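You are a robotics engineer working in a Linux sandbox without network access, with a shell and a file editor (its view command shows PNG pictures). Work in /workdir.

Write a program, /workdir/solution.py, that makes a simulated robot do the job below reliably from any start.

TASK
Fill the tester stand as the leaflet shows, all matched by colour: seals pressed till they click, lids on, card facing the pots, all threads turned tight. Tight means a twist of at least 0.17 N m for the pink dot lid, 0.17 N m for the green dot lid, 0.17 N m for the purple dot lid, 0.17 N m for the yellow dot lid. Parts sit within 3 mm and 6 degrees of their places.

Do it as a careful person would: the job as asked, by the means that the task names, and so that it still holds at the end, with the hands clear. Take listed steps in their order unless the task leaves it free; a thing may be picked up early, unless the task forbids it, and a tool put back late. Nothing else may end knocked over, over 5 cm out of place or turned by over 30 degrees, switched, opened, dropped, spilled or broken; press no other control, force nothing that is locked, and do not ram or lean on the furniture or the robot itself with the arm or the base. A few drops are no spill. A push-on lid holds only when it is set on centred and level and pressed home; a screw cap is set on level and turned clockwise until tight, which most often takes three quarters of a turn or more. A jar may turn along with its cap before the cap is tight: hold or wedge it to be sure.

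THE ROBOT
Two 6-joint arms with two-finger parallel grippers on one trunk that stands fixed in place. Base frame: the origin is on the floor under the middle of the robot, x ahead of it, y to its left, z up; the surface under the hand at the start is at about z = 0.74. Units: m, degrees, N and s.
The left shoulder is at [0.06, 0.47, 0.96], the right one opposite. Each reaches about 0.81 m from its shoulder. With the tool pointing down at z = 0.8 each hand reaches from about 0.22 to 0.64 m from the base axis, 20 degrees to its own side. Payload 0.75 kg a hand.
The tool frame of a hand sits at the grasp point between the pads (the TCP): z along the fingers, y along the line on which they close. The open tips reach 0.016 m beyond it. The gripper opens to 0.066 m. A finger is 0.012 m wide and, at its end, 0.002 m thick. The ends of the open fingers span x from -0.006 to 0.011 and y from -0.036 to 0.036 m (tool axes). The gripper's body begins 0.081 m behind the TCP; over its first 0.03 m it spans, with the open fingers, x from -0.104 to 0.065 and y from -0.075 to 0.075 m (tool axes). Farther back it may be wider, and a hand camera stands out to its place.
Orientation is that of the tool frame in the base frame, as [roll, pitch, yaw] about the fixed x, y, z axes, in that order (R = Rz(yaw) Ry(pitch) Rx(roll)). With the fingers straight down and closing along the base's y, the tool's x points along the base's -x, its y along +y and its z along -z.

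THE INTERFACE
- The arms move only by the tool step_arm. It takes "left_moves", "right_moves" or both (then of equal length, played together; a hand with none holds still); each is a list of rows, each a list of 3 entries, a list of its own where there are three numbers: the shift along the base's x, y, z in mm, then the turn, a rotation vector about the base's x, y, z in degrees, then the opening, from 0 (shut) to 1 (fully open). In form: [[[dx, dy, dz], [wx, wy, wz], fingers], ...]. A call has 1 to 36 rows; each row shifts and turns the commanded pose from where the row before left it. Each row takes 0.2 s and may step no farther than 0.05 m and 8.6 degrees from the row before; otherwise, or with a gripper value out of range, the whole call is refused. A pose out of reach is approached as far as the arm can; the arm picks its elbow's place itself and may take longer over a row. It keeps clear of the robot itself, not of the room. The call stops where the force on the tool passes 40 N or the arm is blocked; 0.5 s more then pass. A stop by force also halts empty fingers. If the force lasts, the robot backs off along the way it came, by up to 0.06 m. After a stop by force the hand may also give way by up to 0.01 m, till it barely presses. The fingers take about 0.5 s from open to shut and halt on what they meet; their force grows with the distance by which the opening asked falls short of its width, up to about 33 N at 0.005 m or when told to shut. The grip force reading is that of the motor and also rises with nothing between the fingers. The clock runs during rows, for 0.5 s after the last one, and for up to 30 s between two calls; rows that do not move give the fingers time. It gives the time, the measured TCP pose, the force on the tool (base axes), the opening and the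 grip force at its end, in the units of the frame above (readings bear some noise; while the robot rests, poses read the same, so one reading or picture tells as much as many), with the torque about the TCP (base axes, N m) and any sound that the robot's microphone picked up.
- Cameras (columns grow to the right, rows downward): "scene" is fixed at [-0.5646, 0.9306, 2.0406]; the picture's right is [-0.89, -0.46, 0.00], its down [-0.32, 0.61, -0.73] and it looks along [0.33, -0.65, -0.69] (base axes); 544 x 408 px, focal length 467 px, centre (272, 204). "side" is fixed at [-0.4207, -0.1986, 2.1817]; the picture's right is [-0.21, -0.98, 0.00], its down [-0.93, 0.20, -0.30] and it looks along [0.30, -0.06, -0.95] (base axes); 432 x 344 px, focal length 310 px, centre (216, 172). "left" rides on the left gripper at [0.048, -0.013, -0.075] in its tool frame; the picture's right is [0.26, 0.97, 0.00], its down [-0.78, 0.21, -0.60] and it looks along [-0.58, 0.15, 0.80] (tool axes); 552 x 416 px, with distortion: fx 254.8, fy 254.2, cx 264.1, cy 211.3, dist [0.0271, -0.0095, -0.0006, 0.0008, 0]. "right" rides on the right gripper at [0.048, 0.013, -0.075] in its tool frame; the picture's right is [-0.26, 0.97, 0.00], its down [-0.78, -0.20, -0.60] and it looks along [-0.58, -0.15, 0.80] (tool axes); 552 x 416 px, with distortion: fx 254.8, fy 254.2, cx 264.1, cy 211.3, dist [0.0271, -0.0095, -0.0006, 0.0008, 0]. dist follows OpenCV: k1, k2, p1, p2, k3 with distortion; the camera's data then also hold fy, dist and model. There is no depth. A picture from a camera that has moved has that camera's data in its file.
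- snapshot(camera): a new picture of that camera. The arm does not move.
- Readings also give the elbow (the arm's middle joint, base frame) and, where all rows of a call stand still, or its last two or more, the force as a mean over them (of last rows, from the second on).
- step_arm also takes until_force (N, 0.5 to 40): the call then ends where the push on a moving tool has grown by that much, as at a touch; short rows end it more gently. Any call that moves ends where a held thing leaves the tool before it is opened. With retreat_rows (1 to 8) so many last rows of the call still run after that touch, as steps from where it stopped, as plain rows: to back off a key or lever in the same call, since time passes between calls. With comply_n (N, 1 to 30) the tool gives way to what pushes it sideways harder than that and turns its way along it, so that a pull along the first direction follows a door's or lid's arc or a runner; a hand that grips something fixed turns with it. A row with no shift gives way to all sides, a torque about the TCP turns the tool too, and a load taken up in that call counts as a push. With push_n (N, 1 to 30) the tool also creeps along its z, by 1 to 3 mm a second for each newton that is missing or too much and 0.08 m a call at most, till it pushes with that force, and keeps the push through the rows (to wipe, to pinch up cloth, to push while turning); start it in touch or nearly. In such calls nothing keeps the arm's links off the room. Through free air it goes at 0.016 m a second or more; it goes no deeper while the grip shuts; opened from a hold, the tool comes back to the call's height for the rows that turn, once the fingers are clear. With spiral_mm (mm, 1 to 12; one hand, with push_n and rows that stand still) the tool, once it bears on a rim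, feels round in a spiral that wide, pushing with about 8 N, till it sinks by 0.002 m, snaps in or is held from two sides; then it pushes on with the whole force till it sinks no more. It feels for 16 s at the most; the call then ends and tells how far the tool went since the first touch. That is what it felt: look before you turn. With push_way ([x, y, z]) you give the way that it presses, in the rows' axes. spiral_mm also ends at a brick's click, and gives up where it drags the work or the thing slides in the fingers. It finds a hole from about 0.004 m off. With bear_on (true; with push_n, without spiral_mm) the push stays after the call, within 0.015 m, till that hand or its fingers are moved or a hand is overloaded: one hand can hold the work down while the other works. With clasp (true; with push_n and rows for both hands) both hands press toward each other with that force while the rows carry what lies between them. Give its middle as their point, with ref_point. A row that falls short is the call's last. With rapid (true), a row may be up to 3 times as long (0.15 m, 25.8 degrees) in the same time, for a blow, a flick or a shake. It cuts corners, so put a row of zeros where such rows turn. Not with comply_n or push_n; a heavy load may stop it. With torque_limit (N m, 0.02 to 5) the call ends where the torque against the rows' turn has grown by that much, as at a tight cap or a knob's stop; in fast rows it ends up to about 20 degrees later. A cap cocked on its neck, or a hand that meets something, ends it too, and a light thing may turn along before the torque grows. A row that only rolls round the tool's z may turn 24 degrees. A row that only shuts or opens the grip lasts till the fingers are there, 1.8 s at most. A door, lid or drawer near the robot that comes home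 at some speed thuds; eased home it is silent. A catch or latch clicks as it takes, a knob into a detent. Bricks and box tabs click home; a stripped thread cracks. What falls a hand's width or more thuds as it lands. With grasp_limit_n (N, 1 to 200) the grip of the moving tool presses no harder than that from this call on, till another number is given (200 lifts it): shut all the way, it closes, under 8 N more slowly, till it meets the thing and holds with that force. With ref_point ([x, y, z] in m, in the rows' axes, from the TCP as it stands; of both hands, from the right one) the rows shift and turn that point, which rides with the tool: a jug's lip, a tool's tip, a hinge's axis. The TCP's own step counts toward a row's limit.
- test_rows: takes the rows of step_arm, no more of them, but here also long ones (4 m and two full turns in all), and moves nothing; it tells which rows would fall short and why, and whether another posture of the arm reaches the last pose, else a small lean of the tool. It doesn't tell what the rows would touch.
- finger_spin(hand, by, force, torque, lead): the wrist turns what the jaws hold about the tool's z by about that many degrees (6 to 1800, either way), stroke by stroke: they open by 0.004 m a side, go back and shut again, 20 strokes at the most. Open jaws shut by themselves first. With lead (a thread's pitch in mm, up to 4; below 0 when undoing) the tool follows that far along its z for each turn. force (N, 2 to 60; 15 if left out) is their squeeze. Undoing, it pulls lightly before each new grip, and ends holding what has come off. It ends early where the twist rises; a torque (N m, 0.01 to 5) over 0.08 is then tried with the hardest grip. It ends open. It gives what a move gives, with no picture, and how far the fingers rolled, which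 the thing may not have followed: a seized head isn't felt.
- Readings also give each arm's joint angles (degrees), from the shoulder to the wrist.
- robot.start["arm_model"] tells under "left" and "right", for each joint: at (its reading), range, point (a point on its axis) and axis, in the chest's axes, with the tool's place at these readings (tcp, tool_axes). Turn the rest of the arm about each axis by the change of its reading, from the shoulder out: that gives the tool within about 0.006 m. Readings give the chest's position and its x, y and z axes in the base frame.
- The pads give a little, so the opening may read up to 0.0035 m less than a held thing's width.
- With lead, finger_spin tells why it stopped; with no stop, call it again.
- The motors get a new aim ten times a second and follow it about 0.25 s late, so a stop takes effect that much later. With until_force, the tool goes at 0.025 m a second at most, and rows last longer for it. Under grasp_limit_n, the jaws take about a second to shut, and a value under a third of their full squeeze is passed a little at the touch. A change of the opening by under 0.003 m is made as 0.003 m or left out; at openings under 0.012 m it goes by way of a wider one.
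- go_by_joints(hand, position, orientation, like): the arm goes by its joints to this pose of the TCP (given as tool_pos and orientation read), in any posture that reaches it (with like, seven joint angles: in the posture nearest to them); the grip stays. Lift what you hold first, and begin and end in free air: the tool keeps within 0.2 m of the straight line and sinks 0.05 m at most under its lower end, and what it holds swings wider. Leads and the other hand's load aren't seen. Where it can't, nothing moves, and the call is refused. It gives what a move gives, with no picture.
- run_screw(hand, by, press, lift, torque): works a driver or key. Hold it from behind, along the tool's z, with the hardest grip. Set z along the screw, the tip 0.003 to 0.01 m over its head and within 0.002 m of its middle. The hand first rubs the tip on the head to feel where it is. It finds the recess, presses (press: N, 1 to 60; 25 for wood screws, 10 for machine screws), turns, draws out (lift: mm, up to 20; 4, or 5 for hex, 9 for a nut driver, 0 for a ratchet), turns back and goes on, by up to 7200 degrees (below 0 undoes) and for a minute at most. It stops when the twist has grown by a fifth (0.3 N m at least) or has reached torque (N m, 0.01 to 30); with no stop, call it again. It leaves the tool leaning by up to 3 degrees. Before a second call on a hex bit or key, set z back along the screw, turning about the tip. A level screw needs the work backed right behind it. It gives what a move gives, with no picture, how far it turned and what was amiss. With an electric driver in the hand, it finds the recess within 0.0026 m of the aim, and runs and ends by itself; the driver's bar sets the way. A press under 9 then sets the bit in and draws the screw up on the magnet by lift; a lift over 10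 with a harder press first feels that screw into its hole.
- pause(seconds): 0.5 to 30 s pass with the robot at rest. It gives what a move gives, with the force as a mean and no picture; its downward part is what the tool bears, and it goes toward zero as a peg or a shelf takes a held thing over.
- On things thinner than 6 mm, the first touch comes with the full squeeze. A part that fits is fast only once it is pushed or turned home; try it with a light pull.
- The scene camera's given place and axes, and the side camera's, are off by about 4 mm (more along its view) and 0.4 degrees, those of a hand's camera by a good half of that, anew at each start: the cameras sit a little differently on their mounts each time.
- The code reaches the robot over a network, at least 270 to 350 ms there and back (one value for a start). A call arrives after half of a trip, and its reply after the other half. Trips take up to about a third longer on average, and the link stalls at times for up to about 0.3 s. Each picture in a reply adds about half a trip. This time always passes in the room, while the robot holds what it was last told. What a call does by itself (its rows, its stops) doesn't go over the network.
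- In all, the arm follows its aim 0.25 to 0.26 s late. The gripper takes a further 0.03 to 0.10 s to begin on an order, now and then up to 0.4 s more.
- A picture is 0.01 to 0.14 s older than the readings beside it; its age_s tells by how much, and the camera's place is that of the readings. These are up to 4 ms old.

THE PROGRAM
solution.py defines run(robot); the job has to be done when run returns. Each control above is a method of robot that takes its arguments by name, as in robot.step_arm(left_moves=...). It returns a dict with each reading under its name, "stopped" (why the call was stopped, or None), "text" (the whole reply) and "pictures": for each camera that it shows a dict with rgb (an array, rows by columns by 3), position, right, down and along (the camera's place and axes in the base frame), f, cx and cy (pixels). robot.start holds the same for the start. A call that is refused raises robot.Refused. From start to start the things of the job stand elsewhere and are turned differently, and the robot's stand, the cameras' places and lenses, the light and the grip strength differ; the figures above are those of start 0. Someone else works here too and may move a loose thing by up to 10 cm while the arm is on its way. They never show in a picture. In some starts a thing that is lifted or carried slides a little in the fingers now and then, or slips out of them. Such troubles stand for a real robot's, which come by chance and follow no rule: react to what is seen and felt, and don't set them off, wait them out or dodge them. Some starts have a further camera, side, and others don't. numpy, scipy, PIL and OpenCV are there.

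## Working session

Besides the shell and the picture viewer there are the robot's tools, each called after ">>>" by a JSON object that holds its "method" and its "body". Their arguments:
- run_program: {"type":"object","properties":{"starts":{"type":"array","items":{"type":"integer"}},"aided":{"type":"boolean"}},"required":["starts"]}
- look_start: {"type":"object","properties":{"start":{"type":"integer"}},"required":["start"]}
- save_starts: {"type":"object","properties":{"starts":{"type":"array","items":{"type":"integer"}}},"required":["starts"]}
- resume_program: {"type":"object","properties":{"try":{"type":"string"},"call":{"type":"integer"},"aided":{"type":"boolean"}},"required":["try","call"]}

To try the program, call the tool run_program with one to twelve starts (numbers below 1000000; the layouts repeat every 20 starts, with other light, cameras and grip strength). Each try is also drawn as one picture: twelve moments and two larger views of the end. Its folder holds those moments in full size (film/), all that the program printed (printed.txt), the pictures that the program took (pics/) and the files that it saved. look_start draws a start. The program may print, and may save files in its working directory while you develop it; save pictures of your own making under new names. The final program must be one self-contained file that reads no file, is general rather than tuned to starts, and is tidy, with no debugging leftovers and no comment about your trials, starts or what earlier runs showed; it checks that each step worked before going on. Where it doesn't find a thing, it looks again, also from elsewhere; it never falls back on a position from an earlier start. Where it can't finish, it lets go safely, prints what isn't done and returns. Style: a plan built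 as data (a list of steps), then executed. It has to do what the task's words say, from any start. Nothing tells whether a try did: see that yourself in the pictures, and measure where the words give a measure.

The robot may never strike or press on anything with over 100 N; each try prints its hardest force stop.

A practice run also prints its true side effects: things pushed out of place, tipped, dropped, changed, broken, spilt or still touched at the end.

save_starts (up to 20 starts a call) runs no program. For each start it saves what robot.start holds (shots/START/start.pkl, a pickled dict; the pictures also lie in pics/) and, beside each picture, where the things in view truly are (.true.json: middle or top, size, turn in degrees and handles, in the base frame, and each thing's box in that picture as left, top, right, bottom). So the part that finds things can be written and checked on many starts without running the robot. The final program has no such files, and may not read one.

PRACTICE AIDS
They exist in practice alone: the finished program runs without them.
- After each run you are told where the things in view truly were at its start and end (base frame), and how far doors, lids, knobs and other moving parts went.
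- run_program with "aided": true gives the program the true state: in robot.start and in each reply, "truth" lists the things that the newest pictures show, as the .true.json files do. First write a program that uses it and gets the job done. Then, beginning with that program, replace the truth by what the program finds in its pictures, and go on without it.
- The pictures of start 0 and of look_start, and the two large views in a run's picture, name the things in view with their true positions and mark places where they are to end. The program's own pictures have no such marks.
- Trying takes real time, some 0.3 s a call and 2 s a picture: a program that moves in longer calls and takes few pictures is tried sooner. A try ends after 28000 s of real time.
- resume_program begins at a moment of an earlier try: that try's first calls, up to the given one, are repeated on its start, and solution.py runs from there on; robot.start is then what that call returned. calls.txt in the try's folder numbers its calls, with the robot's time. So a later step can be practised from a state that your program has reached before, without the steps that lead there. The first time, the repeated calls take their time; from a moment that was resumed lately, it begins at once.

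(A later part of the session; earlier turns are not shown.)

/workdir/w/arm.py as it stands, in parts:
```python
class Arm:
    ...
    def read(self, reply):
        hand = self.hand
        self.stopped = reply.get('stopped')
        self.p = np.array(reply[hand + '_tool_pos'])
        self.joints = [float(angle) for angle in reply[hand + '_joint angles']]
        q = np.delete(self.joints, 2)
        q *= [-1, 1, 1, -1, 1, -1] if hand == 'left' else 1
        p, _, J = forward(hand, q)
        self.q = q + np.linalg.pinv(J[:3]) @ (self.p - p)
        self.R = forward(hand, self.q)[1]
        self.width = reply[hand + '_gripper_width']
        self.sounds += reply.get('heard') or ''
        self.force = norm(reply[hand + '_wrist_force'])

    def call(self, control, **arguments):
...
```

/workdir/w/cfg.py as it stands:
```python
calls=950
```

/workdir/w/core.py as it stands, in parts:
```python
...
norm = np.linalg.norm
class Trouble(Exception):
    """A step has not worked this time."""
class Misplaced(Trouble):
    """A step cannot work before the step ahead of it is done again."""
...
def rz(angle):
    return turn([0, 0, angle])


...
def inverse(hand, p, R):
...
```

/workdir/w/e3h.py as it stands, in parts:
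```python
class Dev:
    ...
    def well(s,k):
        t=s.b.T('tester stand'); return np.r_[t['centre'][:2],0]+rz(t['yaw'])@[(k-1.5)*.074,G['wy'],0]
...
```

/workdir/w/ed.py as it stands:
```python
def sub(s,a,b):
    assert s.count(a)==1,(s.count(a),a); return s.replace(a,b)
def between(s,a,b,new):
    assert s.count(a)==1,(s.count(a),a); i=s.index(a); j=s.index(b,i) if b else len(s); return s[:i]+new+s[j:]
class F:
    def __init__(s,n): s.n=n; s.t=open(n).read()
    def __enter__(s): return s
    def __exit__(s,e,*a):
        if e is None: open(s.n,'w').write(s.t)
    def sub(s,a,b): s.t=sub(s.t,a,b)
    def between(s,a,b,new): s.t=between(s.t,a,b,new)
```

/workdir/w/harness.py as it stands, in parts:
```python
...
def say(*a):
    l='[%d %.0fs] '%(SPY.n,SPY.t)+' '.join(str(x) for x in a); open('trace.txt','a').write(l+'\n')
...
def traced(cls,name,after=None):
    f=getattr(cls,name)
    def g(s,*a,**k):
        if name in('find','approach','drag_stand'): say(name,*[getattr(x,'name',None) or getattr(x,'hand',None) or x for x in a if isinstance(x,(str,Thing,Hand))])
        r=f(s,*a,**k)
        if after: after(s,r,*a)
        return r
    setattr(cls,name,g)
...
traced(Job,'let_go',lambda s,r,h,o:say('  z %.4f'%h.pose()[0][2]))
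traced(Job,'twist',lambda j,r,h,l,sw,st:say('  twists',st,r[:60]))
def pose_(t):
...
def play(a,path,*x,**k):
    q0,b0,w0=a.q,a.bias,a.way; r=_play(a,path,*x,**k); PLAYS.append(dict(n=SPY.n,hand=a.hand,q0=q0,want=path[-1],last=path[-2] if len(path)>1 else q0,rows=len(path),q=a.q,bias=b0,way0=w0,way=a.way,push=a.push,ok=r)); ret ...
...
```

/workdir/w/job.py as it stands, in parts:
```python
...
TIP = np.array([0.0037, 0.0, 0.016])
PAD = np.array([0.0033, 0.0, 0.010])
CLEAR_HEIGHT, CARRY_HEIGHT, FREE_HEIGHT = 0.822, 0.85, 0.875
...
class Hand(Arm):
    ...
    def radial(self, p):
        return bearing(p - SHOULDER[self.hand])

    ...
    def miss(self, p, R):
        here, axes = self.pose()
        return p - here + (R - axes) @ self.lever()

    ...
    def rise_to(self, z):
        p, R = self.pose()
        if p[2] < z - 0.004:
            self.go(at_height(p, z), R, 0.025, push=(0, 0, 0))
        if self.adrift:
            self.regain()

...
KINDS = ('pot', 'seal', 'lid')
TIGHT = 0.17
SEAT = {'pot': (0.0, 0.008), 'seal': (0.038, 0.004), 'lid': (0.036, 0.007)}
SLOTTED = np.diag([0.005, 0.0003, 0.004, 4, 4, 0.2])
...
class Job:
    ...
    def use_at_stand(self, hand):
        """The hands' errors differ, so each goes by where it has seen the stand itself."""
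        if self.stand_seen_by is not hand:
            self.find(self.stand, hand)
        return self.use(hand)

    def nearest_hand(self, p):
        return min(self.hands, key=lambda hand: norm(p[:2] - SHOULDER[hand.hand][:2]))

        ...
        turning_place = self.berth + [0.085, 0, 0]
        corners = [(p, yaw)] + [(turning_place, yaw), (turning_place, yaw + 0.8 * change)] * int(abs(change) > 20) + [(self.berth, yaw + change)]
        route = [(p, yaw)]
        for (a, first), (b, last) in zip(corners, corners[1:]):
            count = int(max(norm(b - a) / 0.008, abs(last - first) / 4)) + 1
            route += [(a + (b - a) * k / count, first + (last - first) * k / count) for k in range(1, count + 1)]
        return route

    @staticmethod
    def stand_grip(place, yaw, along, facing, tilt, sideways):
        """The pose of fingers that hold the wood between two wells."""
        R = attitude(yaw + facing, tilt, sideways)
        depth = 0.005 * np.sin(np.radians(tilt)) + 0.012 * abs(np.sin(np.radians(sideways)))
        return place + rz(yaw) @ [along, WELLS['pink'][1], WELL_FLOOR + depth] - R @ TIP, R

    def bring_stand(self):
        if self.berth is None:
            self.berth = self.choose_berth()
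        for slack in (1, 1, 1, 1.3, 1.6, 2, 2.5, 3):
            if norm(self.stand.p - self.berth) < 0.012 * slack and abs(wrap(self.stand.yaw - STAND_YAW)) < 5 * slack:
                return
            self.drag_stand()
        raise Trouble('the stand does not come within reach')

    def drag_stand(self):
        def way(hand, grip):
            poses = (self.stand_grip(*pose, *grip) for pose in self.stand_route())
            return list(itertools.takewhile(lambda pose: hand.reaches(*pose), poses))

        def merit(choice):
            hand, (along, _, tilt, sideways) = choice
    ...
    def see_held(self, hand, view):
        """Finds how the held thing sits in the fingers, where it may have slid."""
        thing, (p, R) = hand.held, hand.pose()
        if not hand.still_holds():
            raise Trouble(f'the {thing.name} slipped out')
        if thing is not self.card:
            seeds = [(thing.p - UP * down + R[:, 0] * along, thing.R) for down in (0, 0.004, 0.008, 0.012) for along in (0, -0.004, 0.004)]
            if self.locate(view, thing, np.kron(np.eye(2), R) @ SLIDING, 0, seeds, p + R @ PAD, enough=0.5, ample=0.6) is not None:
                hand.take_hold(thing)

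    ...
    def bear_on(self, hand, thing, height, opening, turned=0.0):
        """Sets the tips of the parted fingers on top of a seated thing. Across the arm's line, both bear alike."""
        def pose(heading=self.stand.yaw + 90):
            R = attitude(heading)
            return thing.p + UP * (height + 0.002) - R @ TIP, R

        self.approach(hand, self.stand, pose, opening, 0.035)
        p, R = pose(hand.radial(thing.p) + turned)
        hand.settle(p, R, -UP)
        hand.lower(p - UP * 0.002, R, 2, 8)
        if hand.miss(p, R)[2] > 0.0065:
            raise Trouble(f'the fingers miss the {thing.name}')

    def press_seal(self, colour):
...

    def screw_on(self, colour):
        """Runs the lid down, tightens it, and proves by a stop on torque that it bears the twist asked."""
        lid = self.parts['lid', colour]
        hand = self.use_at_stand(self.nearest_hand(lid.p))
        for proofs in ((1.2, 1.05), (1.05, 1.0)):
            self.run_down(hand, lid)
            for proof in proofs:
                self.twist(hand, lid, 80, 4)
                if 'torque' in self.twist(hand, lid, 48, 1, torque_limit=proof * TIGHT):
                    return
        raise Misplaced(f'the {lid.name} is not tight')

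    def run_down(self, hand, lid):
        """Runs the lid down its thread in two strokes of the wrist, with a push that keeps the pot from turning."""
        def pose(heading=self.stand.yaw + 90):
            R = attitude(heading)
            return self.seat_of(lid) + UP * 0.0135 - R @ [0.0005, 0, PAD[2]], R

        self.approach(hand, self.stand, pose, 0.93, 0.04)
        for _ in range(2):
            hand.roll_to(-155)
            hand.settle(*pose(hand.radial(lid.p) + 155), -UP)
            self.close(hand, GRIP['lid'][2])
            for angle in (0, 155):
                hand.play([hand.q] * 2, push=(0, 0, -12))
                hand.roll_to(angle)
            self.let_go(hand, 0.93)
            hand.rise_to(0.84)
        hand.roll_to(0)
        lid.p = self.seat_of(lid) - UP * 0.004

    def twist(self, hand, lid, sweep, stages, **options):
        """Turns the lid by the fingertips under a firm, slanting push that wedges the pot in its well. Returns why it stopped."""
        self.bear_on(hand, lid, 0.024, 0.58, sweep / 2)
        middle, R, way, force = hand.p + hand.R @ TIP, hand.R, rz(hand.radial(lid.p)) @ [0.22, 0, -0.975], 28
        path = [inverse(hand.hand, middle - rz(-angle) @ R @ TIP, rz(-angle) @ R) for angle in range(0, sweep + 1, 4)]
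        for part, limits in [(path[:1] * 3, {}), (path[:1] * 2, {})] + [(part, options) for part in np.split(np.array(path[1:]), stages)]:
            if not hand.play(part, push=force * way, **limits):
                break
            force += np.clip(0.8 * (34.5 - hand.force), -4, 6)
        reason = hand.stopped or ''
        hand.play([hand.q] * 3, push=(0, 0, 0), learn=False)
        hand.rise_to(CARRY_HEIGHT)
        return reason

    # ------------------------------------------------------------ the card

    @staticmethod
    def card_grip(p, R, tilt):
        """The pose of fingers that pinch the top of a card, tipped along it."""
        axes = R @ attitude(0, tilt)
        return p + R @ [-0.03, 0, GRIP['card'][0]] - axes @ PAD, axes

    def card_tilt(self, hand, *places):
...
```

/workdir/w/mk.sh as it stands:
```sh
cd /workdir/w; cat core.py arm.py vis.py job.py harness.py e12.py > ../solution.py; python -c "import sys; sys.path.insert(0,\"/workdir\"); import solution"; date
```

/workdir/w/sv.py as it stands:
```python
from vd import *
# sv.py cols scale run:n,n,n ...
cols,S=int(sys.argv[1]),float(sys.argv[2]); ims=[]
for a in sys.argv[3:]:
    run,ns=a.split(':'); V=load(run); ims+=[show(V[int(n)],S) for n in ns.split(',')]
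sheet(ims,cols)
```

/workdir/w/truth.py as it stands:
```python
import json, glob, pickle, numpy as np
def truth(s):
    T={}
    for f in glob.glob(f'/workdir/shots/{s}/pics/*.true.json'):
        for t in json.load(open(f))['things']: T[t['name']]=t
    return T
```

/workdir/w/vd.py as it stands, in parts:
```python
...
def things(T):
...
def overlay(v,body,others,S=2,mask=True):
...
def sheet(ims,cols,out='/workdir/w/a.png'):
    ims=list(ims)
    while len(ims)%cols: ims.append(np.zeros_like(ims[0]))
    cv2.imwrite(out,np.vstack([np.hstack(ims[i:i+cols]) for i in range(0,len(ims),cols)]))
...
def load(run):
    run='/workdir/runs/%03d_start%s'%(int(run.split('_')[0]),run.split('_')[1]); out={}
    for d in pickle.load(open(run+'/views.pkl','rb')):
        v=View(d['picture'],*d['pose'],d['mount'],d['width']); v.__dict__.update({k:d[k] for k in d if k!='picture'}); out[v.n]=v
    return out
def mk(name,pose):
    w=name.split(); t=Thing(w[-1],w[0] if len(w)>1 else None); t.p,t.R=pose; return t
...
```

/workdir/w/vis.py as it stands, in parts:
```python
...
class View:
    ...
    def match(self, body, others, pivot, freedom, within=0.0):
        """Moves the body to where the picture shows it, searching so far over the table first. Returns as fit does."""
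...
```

```bash
cd /workdir/w; grep -B12 -A14 "snaps False" ../runs/037_*/trace.txt | cut -c1-220 | sed 's/.*trace.txt.//' ; python - <<'E'
import glob,re,pickle,numpy as np
for run in (36,37):
  o=[]
  for f in sorted(glob.glob('/workdir/runs/%03d_*/trace.txt'%run)):
    step=''
    for l in open(f):
        m=re.match(r'\[(\d+) ',l)
        if '=====' in l: step=l
        if 'press_seal' in step:
            if 'contact' in l: c=int(m[1]); st=''
            if 'stopped' in l: st='F'
            if 'snaps' in l: o.append('%d%s'%(int(m[1])-c,st))
  print(run,' '.join(o))
E
```

```text
[261 426s]   held [-1.1,-0.6,26.5] w 0.0128
[263 430s]   feel_in 0.7
[265 433s]   z 0.8176
[267 435s]   r see stand [0.9] d[1.2,-0.8,-0.4] tilt0.6 err[-6.3,2.5,-0.4] yaw-0.1
[267 435s]   sits True
[267 435s] ===== 11 press_seal purple
[267 435s] approach right stand
[269 438s]   r see stand [0.92] d[0.0,0.1,0.3] tilt0.2 err[-7.1,3.8,0.3] yaw-0.1
[269 438s]   q [59. 41. 67.  2. 71. 61.] right lean[-1.9  1.3  0.1] roll-0.3 rise-3.8
[272 444s]   settled off [-1.0,-1.2,2.8]
[273 445s]   contact 4.3
[276 450s]   >> stopped in row 3 (right hand): the force on the tool passed its limit at 40 N (the readings are from after the stop); the commanded pose is now the measured one
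[279 454s]   snaps False
[279 454s] approach right stand
[281 456s]   r see stand [0.96] d[0.4,0.6,-0.1] tilt0.0 err[-6.9,4.5,-0.1] yaw-0.0
[281 456s]   q [59. 42. 66.  2. 71. 61.] right lean[-1.9  1.3  0.1] roll-0.3 rise-3.7
[284 463s]   settled off [-0.6,-0.9,3.0]
[285 464s]   contact 4.2
[289 470s]   >> stopped in row 3 (right hand): the force on the tool passed its limit at 41 N (the readings are from after the stop); the commanded pose is now the measured one
[290 472s]   >> heard: snap
[292 474s]   snaps True
[292 474s] ===== 12 set_on seal yellow
[292 474s]   grasp yellow seal right hand tilt 0 tau 0 est c[434.4,-187.9,751.1] t0 true c[450.0,-181.0,752.0] t0
[292 474s] approach right yellow seal
[296 481s]   r see yellow seal [1.0] d[12.2,10.0,-1.9] tilt0.0 err[-3.4,3.2,-2.8]
[298 483s]   r see yellow seal [1.0] d[0.6,-0.8,-1.9] tilt0.0 err[-2.9,2.4,-4.7]
[298 483s]   q [36. 36. 84.  2. 59. -4.] right lean[-1.9  1.3  0.1] roll-0.3 rise-3.7
36 4 3 3 3 3 3 3 3 3 3 3 3 3 3 3 3 3 3 3 3 3 3 3 3 3 3 3 3 3 3 3 3 3 3 3 3 3 3 3 3 3 3 3 3 3 3 3 3
37 3 3 3 3 3 3 3 3 3 3 3 3 3 3 3 3 3 3 3 3 3 3 3 3 3 3 3 3 3 3 6F 7F 3 3 3 3 3 3 3 3 3 3 3 3 3 3 3 3 3
```

```bash
cd /workdir/w; grep -l "snaps False" ../runs/037_*/trace.txt; grep -n "set_on seal purple" -A32 ../runs/037_start113/trace.txt | cut -c1-200; python sv.py 3 0.9 37_113:261,267,269,281,298 ; python - <<'E'
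import pickle
L=pickle.load(open('/workdir/runs/037_start113/log.pkl','rb'))
for i in range(262,294):
    r=L[i][2]; t={t['name']:t for t in r.get('truth',[])}
    print(i,L[i][0],r.get('right_tool_pos'),r.get('right_wrist_force'),r.get('right_gripper_width'),[(t[n]['centre'],t[n]['tilt']) for n in('purple seal','purple pot') if n in t])
E
```

```text
../runs/037_start113/trace.txt
193:[231 376s] ===== 10 set_on seal purple
194-[231 376s]   grasp purple seal right hand tilt 0 tau 0 est c[503.1,-205.3,750.6] t0 true c[521.0,-197.0,752.0] t0
195-[231 376s] find stand right
196-[235 385s]   r see stand [0.88] d[-11.2,0.9,2.6] tilt0.4 err[-9.9,3.5,2.6] yaw0.7
197-[235 385s] approach right purple seal
198-[238 391s]   r see purple seal [0.12, 0.75, 0.64, 0.18] NO
199-[238 391s] find purple seal
200-[241 395s]   r see purple seal [0.13, 1.0, 0.43, 1.0, 1.0] d[83.2,-1.9,1.1] tilt0.0 err[-4.7,4.8,-0.3]
201-[241 395s] TROUBLE the purple seal is not where it was
202-[243 398s]   z 0.9997
203:[243 398s] ===== 10 set_on seal purple
204-[243 398s]   grasp purple seal right hand tilt 3 tau 3 est c[586.3,-207.2,751.7] t0 true c[591.0,-212.0,752.0] t0
205-[243 398s] approach right purple seal
206-[246 404s]   r see purple seal [0.98] d[2.9,-3.4,0.0] tilt0.0 err[-1.9,1.4,-0.2]
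207-[246 404s]   q [26. 56. 47.  3. 73. -5.] right lean[-2.8  1.4  0.1] roll-0.3 rise-3.7
208-[249 408s]   settled off [-0.4,-0.2,-2.2]
209-[252 412s]   r see purple seal [0.67] d[3.0,1.6,0.4] tilt0.1 err[-1.9,0.8,0.3]
210-[252 412s]   held [0.7,-0.1,22.1] w 0.0128
211-[256 420s]   r see stand [0.96] d[3.2,1.6,0.0] tilt0.7 err[-6.1,3.3,0.0] yaw-0.2
212-[256 420s]   r see purple seal [0.51, 0.53, 0.51, 0.53, 0.53, 0.11, 0.53, 0.56] d[2.0,-0.5,-4.3] tilt1.3 err[-4.2,2.2,-3.1]
213-[256 420s]   held [-1.1,-0.6,26.5] w 0.0128
214-[259 424s]   r see stand [0.96] d[0.9,-0.3,0.1] tilt0.4 err[-6.4,3.5,0.1] yaw-0.3
215-[259 424s]   r see purple seal [0.0, 0.0, 0.0, 0.0, 0.0, 0.0, 0.0, 0.0] NO
216-[259 424s]   held [-1.1,-0.6,26.5] w 0.0128
217-[261 426s]   r see stand [0.97] d[-1.8,0.4,-0.1] tilt0.3 err[-7.9,3.4,-0.1] yaw-0.2
218-[261 426s]   r see purple seal [0.0, 0.24, 0.0, 0.0, 0.24, 0.0, 0.0, 0.13] NO
219-[261 426s]   held [-1.1,-0.6,26.5] w 0.0128
220-[263 430s]   feel_in 0.7
221-[265 433s]   z 0.8176
222-[267 435s]   r see stand [0.9] d[1.2,-0.8,-0.4] tilt0.6 err[-6.3,2.5,-0.4] yaw-0.1
223-[267 435s]   sits True
224-[267 435s] ===== 11 press_seal purple
225-[267 435s] approach right stand
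226-[269 438s]   r see stand [0.92] d[0.0,0.1,0.3] tilt0.2 err[-7.1,3.8,0.3] yaw-0.1
227-[269 438s]   q [59. 41. 67.  2. 71. 61.] right lean[-1.9  1.3  0.1] roll-0.3 rise-3.8
228-[272 444s]   settled off [-1.0,-1.2,2.8]
229-[273 445s]   contact 4.3
230-[276 450s]   >> stopped in row 3 (right hand): the force on the tool passed its limit at 40 N (the readings are from after the stop); the commanded pose is now the measured one
231-[279 454s]   snaps False
232-[279 454s] approach right stand
233-[281 456s]   r see stand [0.96] d[0.4,0.6,-0.1] tilt0.0 err[-6.9,4.5,-0.1] yaw-0.0
234-[281 456s]   q [59. 42. 66.  2. 71. 61.] right lean[-1.9  1.3  0.1] roll-0.3 rise-3.7
235-[284 463s]   settled off [-0.6,-0.9,3.0]
262 step_arm [0.3222, -0.0081, 0.8251] [-1.0, -2.6, 0.3] 0.0128 [([0.328, -0.01, 0.806], 0), ([0.33, -0.011, 0.773], 0)]
263 step_arm [0.3218, -0.0065, 0.821] [0.2, -0.1, 5.5] 0.0128 [([0.327, -0.009, 0.802], 1), ([0.33, -0.011, 0.773], 0)]
264 step_arm [0.3213, -0.007, 0.8211] [-2.1, -2.5, 1.8] 0.0128 [([0.326, -0.009, 0.802], 1), ([0.33, -0.011, 0.773], 0)]
265 step_arm [0.3221, -0.0054, 0.8212] [0.6, 2.5, 1.3] 0.033 [([0.326, -0.007, 0.802], 1), ([0.33, -0.01, 0.773], 0)]
266 step_arm [0.3235, -0.0057, 0.8673] [0.6, 0.9, -3.6] 0.033 [([0.328, -0.009, 0.8], 19), ([0.33, -0.01, 0.773], 0)]
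267 snapshot None None None [([0.328, -0.009, 0.8], 19), ([0.33, -0.01, 0.773], 0)]
268 step_arm [0.3271, -0.0084, 0.8533] [-5.3, -5.9, 0.3] 0.0229 [([0.328, -0.009, 0.8], 19), ([0.33, -0.01, 0.773], 0)]
269 snapshot None None None [([0.328, -0.009, 0.8], 19), ([0.33, -0.01, 0.773], 0)]
270 step_arm [0.3259, -0.0072, 0.8272] [-3.0, -6.4, 2.0] 0.0229 [([0.328, -0.009, 0.8], 19), ([0.33, -0.01, 0.773], 0)]
271 step_arm [0.3268, -0.0026, 0.8212] [1.8, 2.8, 8.2] 0.0229 [([0.327, -0.008, 0.802], 1), ([0.331, -0.01, 0.773], 1)]
272 step_arm [0.3248, -0.0057, 0.8212] [-2.4, -5.1, 1.5] 0.0229 [([0.326, -0.011, 0.801], 5), ([0.33, -0.012, 0.773], 0)]
273 step_arm [0.3252, -0.0036, 0.8207] [-1.5, -2.6, 17.6] 0.0231 [([0.327, -0.008, 0.802], 1), ([0.331, -0.01, 0.773], 1)]
274 step_arm [0.3242, -0.0035, 0.8202] [0.9, 4.5, 21.9] 0.0229 [([0.327, -0.008, 0.802], 1), ([0.331, -0.01, 0.773], 1)]
275 step_arm [0.3243, -0.0036, 0.82] [2.2, 7.3, 25.2] 0.0231 [([0.327, -0.008, 0.802], 1), ([0.331, -0.01, 0.773], 1)]
276 step_arm [0.3241, -0.0036, 0.8212] [1.1, 2.2, 7.4] 0.0229 [([0.327, -0.009, 0.802], 1), ([0.331, -0.011, 0.773], 1)]
277 step_arm [0.324, -0.0033, 0.8213] [-3.4, -6.2, 1.1] 0.0229 [([0.327, -0.008, 0.802], 0), ([0.331, -0.011, 0.773], 0)]
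278 step_arm [0.3238, -0.0029, 0.8507] [1.0, 0.3, -3.3] 0.0229 [([0.329, -0.01, 0.8], 12), ([0.331, -0.011, 0.773], 0)]
279 go_by_joints [0.325, -0.002, 0.8535] [-3.4, -5.3, -0.9] 0.0229 [([0.329, -0.01, 0.8], 12), ([0.331, -0.011, 0.773], 0)]
280 step_arm [0.3288, -0.0064, 0.8528] [4.5, 8.2, -1.6] 0.0229 [([0.329, -0.01, 0.8], 12), ([0.331, -0.011, 0.773], 0)]
281 snapshot None None None [([0.329, -0.01, 0.8], 12), ([0.331, -0.011, 0.773], 0)]
282 step_arm [0.326, -0.0038, 0.8279] [0.9, 1.4, 2.1] 0.0229 [([0.329, -0.01, 0.8], 12), ([0.331, -0.011, 0.773], 0)]
283 step_arm [0.3265, -0.0032, 0.8214] [-1.8, -0.3, 5.2] 0.0231 [([0.329, -0.009, 0.8], 10), ([0.331, -0.01, 0.773], 0)]
284 step_arm [0.3256, -0.0049, 0.8213] [-1.2, -1.8, 1.4] 0.0229 [([0.328, -0.011, 0.802], 2), ([0.331, -0.012, 0.773], 0)]
285 step_arm [0.3258, -0.0041, 0.8205] [-4.0, -4.9, 16.4] 0.0231 [([0.328, -0.011, 0.801], 4), ([0.331, -0.011, 0.773], 1)]
286 step_arm [0.3252, -0.0032, 0.8203] [-1.9, 1.1, 35.3] 0.0231 [([0.328, -0.01, 0.802], 1), ([0.331, -0.011, 0.773], 1)]
287 step_arm [0.3254, -0.0033, 0.8201] [-3.0, 0.3, 29.1] 0.0231 [([0.328, -0.01, 0.801], 3), ([0.331, -0.011, 0.773], 1)]
288 step_arm [0.3252, -0.004, 0.82] [4.6, 13.1, 32.2] 0.0231 [([0.328, -0.01, 0.802], 1), ([0.331, -0.011, 0.773], 1)]
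289 step_arm [0.3254, -0.004, 0.8199] [-2.9, -3.6, 27.8] 0.0231 [([0.329, -0.011, 0.8], 7), ([0.331, -0.012, 0.773], 1)]
290 step_arm [0.3254, -0.0035, 0.8154] [2.9, 6.3, 1.4] 0.0229 [([0.33, -0.01, 0.797], 1), ([0.33, -0.01, 0.773], 1)]
291 step_arm [0.325, -0.0021, 0.8533] [0.3, 1.1, -3.9] 0.0229 [([0.33, -0.011, 0.796], 0), ([0.33, -0.011, 0.773], 0)]
292 go_by_joints [0.3253, -0.0027, 0.8538] [-2.3, -3.3, -0.9] 0.0229 [([0.33, -0.011, 0.796], 0), ([0.33, -0.011, 0.773], 0)]
293 step_arm [0.327, -0.0026, 0.8817] [-0.6, 1.4, -2.8] 0.0229 [([0.33, -0.011, 0.796], 0), ([0.33, -0.011, 0.773], 0)]
```

View /workdir/w/a.png

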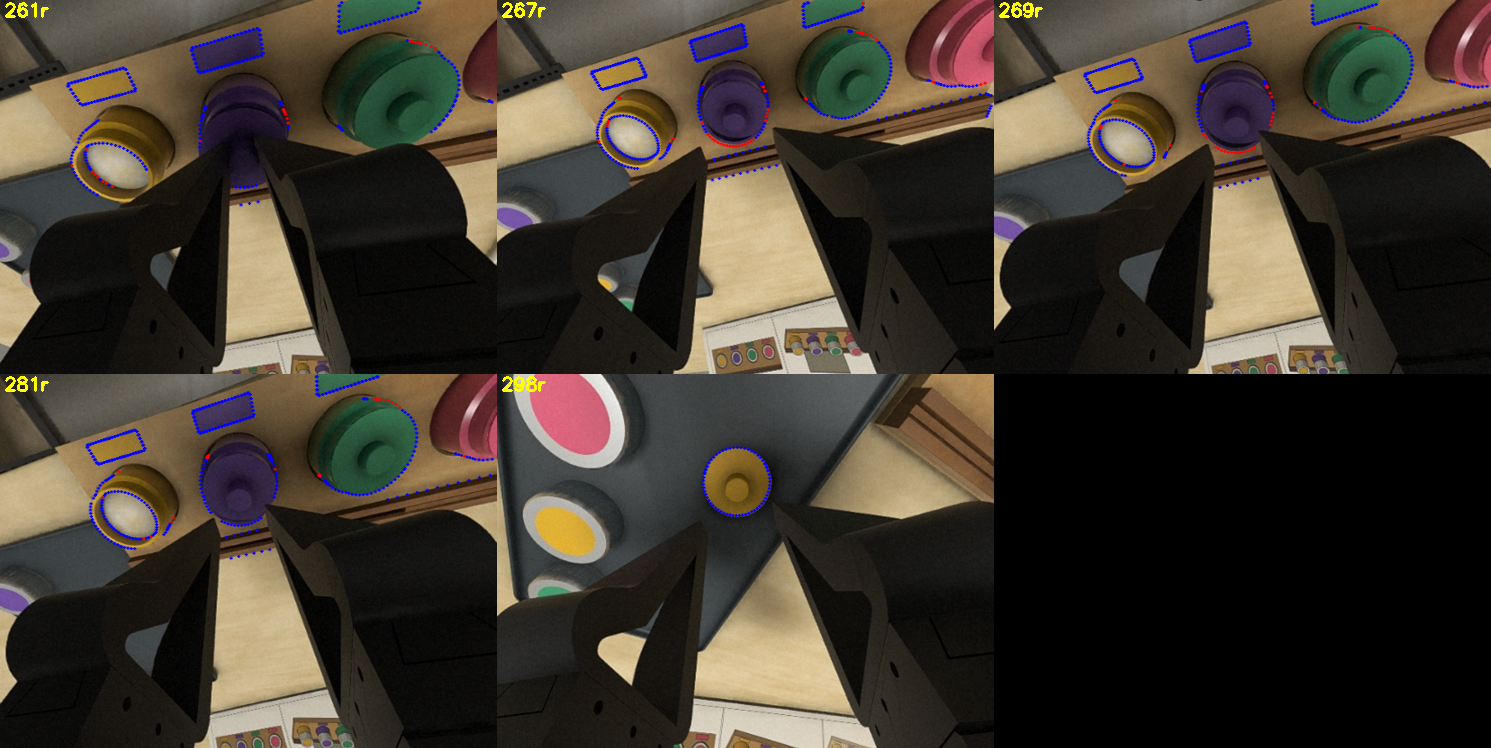

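```bash
cd /workdir/w; cat > _q.py <<'E'
from vd import *
SL=np.diag([0.002, 0.0004, 0.002, 0.5, 2.5, 0]); PAD=np.array([0.0033, 0.0, 0.010])
ims=[]; V=load('37_113')
for n in (252,256,259):
    v=V[n]; name,st,en,body,eye=v.fits[-1]; v.eye,v.axes=eye; p,R=v.pose
    T={k:mk(k,p) for k,p in st.items()}; B=[T[k] for k in body]; O=[t for k,t in T.items() if k not in body]
    tt=things(v.truth); print(n,name,'prior',(B[0].p-p)@R*1e3)
    ims.append(overlay(v,B,O,4,True)[500:1100,700:1400])
    m,s=v.match(B,O,p+R@PAD,np.kron(np.eye(2), R) @SL,0)
    print(s,m[:3]@R*1e3,m[3:]@R)
    ims.append(overlay(v,B,O,4,True)[500:1100,700:1400])
sheet(ims[0::2]+ims[1::2],3)
E
python _q.py
```

```text
252 purple seal prior [ 4.1198  0.     22.2813]
0.6666666666666666 [-3.383  -0.1044 -0.2211] [-0.0067  0.041   0.    ]
256 purple seal prior [ 1.0129 -0.0092 22.0799]
0.5333333333333333 [-0.454  -0.0134  0.9739] [-0.0146  0.731   0.    ]
259 purple seal prior [-1.2059 -0.7082 26.4226]
0.0 [0. 0. 0.] [0. 0. 0.]
```

View /workdir/w/a.png

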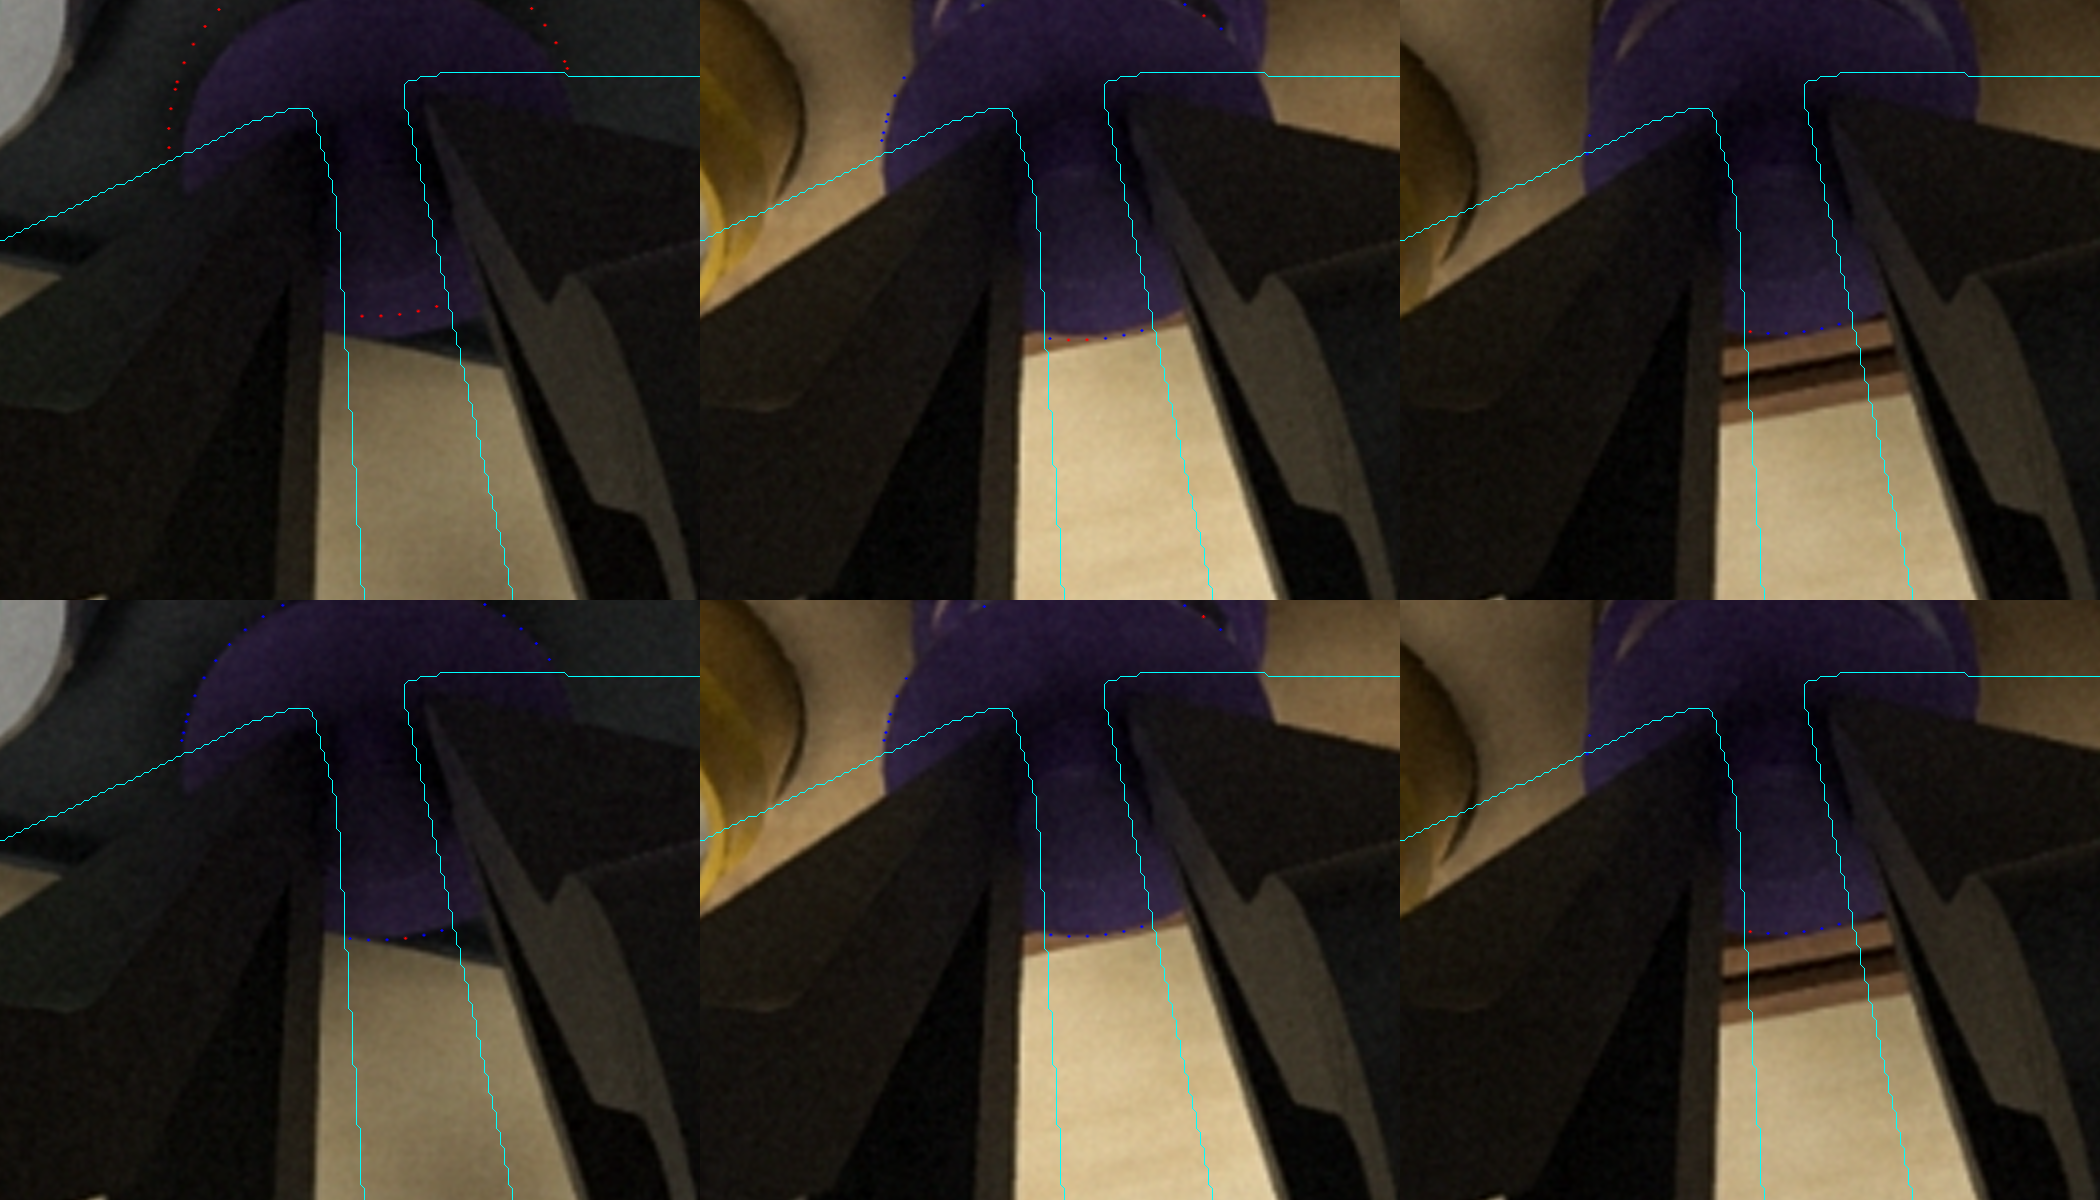

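```bash
cd /workdir/w; python - <<'E'
import glob,re,numpy as np,collections
S=collections.defaultdict(list); big=[]
for run in (36,37):
  for f in sorted(glob.glob('/workdir/runs/%03d_*/trace.txt'%run)):
    L=open(f).read().split('\n'); k=0
    for a,b in zip(L,L[1:]):
        if '  grasp' in a: k=0
        m=re.match(r'\[(\d+) .* see (\w+) (pot|seal|lid) \[([^\]]*)\] (NO|d\[([^\]]*)\])',a)
        if m and ' held' in b:
            s=list(map(float,m[4].split(','))); k+=1; S[m[3],min(k,3)].append(max(s))
            if m[6] and k>1 and np.linalg.norm(eval(m[6]))>2.5: big.append((f.split('/')[-2],m[1],m[2],m[3],k,s,m[6],a.split('err')[-1]))
for k in sorted(S): print(k,len(S[k]),np.percentile(S[k],[0,5,25,50,75,100]).round(2), np.mean((np.array(S[k])>.5)&(np.array(S[k])<.6)).round(2))
for b in big: print(*b)
E
```

```text
('lid', 1) 98 [0.94 0.98 1.   1.   1.   1.  ] 0.0
('lid', 2) 98 [0.9  0.99 1.   1.   1.   1.  ] 0.0
('lid', 3) 196 [0.65 0.98 0.99 1.   1.   1.  ] 0.0
('pot', 1) 96 [0.8  0.83 0.88 0.93 0.96 1.  ] 0.0
('pot', 2) 96 [0.72 0.83 0.88 0.92 0.95 1.  ] 0.0
('pot', 3) 141 [0.74 0.81 0.89 0.92 0.95 1.  ] 0.0
('seal', 1) 97 [0.67 0.69 0.76 0.78 0.8  0.9 ] 0.0
('seal', 2) 96 [0.31 0.36 0.56 0.62 0.67 0.93] 0.16
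('seal', 3) 149 [0.   0.   0.2  0.29 0.4  0.91] 0.07
036_start102 447 green lid 7 [1.0] -1.6,0.2,3.1 [-1.2,-1.7,1.0]
036_start105 204 green seal 2 [0.47, 0.51, 0.47, 0.49, 0.51, 0.2, 0.58, 0.53] 2.1,0.2,-3.6 [-0.3,-2.1,-2.7]
036_start109 344 pink lid 2 [1.0] -0.6,-0.3,-3.7 [-5.4,5.8,1.3]
036_start118 196 green seal 2 [0.53, 0.53, 0.53, 0.53, 0.56, 0.16, 0.6, 0.51] 1.5,-0.3,-3.2 [6.2,-6.8,-0.8]
037_start102 202 green seal 2 [0.58, 0.58, 0.58, 0.58, 0.6, 0.24, 0.62] 0.9,1.0,-3.2 [1.6,-1.9,-1.8]
037_start108 138 yellow pot 2 [0.76] -0.0,-0.1,-4.1 [-0.2,-1.9,-0.4]
037_start113 256 purple seal 2 [0.51, 0.53, 0.51, 0.53, 0.53, 0.11, 0.53, 0.56] 2.0,-0.5,-4.3 [-4.2,2.2,-3.1]
```

```bash
cd /workdir/w; cat > _e.py <<'E'
from ed import *
with F('arm.py') as f:
    pass
with F('core.py') as f:
    pass
import re
src=open('arm.py').read()+open('core.py').read()
fn='arm.py' if "self.force = norm" in open('arm.py').read() else 'core.py'
with F(fn) as f:
    f.sub("        self.force = norm(reply[hand + '_wrist_force'])\n","        self.force, self.torque = norm(reply[hand + '_wrist_force']), -self.R[:, 2] @ reply[hand + '_torque']\n")
with F('job.py') as f:
    f.sub("p + R @ PAD, enough=0.5, ample=0.6) is not None:\n                hand.take_hold","p + R @ PAD, enough=0.64, ample=0.64) is not None:\n                hand.take_hold")
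    f.sub("TIGHT = 0.17\n","TIGHT, ROLL_FRICTION, SWEEP = 0.17, 0.06, 80\n")
    f.sub('''        """Sets the tips of the parted fingers on top of a seated thing. Across the arm's line, both bear alike."""''',
          '''        """Sets the tips of the parted fingers on a seated thing, and tells how much higher than expected they meet it.

        The fingers lie across the line of the arm, or turned so far from that, because there both bear alike.
        """''')
    f.sub('''        if hand.miss(p, R)[2] > 0.0065:
            raise Trouble(f'the fingers miss the {thing.name}')
''','''        above = 0.002 - hand.miss(p, R)[2]
        if above < -0.0045:
            raise Trouble(f'the fingers miss the {thing.name}')
        return above
''')
    f.between("    def screw_on(","    def run_down(",'''    def screw_on(self, colour):
        """Runs the lid down, and twists it till it has several times borne more than the twist asked."""
        lid, heights, torques = self.parts['lid', colour], [], []
        hand = self.use_at_stand(self.nearest_hand(lid.p))
        self.run_down(hand, lid)
        for _ in range(6):
            heights.append(self.bear_on(hand, lid, 0.024, 0.58, SWEEP / 2))
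            torques += self.twist(hand, lid)
            if len(heights) > 2 and min(heights) > 0.0025:
                raise Misplaced(f'the {lid.name} does not run down its thread')
            if len(torques) > 8 and sorted(torques)[-3] > TIGHT:
                return
        raise Trouble(f'the {lid.name} is not tight')

''')
    f.between("    def twist(","    # ------------------------------------------------------------ the card",'''    @staticmethod
    def twist(hand, lid):
        """Turns the lid by the fingertips under a firm, slanting push that wedges the pot in its well. Returns the torques met."""
        middle, R, way, force, torques = hand.p + hand.R @ TIP, hand.R, rz(hand.radial(lid.p)) @ [0.22, 0, -0.975], 28, []
        path = [inverse(hand.hand, middle - rz(-angle) @ R @ TIP, rz(-angle) @ R) for angle in range(0, SWEEP + 1, 4)]
        for part in [path[:1] * 3, path[:1] * 2, *np.split(np.array(path[1:]), 4)]:
            if not hand.play(part, push=force * way):
                break
            torques.append(hand.torque - ROLL_FRICTION)
            force += np.clip(0.8 * (34 - hand.force), -4, 5)
        hand.play([hand.q] * 3, push=(0, 0, 0), learn=False)
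        hand.rise_to(CARRY_HEIGHT)
        return torques[2:]

''')
with F('harness.py') as f:
    f.sub("traced(Job,'twist',lambda j,r,h,l,sw,st:say('  twists',st,r[:60]))","""_twist=Job.twist
def twist(h,l):
    r=_twist(h,l); say('  twists',np.round(r,2),'force' if len(r)<4 else ''); return r
Job.twist=staticmethod(twist)""")
E
python _e.py; grep -n "hand.stopped\|\*\*options\|\.stopped" core.py arm.py job.py | head -30; echo "calls=1100" > cfg.py; sh mk.sh; python -c "import ast;ast.parse(open('/workdir/solution.py').read())"
```

```text
arm.py:16:        self.stopped = reply.get('stopped')
arm.py:60:    def play(self, path, push=None, opening=None, learn=True, **options):
arm.py:78:            reply = self.call(self.robot.step_arm, **{self.hand + '_moves': rows[first:first + 36]}, **options)
arm.py:80:            if self.stopped or gave_way or 'short by' in reply['text']:
arm.py:87:    def move(self, p, R, step=0.04, **options):
arm.py:93:        return self.play(path, **options)
arm.py:95:    def trim(self, poses, joints, lever, **options):
arm.py:102:        return self.play([self.q + change * (np.abs(change) > 0.06) for change in changes], **options)
arm.py:107:        if self.stopped:
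job.py:58:    def go(self, p, R, step=0.04, **options):
job.py:60:        arrived = self.move(*self.reading(p, R), min(step, CARRY_STEP) if self.held else step, **options)
job.py:62:        if not arrived and self.stopped:
job.py:63:            raise Trouble(f'the {self.hand} hand was {self.stopped}')
job.py:104:    def travel(self, p, R, **options):
job.py:109:            self.go(at_height(p, height), R, **options)
job.py:110:        self.go(p, R, 0.012, **options)
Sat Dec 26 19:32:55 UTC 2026
```

```bash
cd /workdir/w; cat > _e.py <<'E'
from ed import *
with F('arm.py') as f:
    f.sub("def play(self, path, push=None, opening=None, learn=True, **options):","def play(self, path, push=None, opening=None, learn=True):")
    f.sub("rows[first:first + 36]}, **options)","rows[first:first + 36]})")
E
python _e.py; cat > cfg.py <<'E'
calls=1150
drops={'green pot':1,'yellow pot':1,'yellow lid':1}
E
sh mk.sh
```

```text
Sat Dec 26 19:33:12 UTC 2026
```

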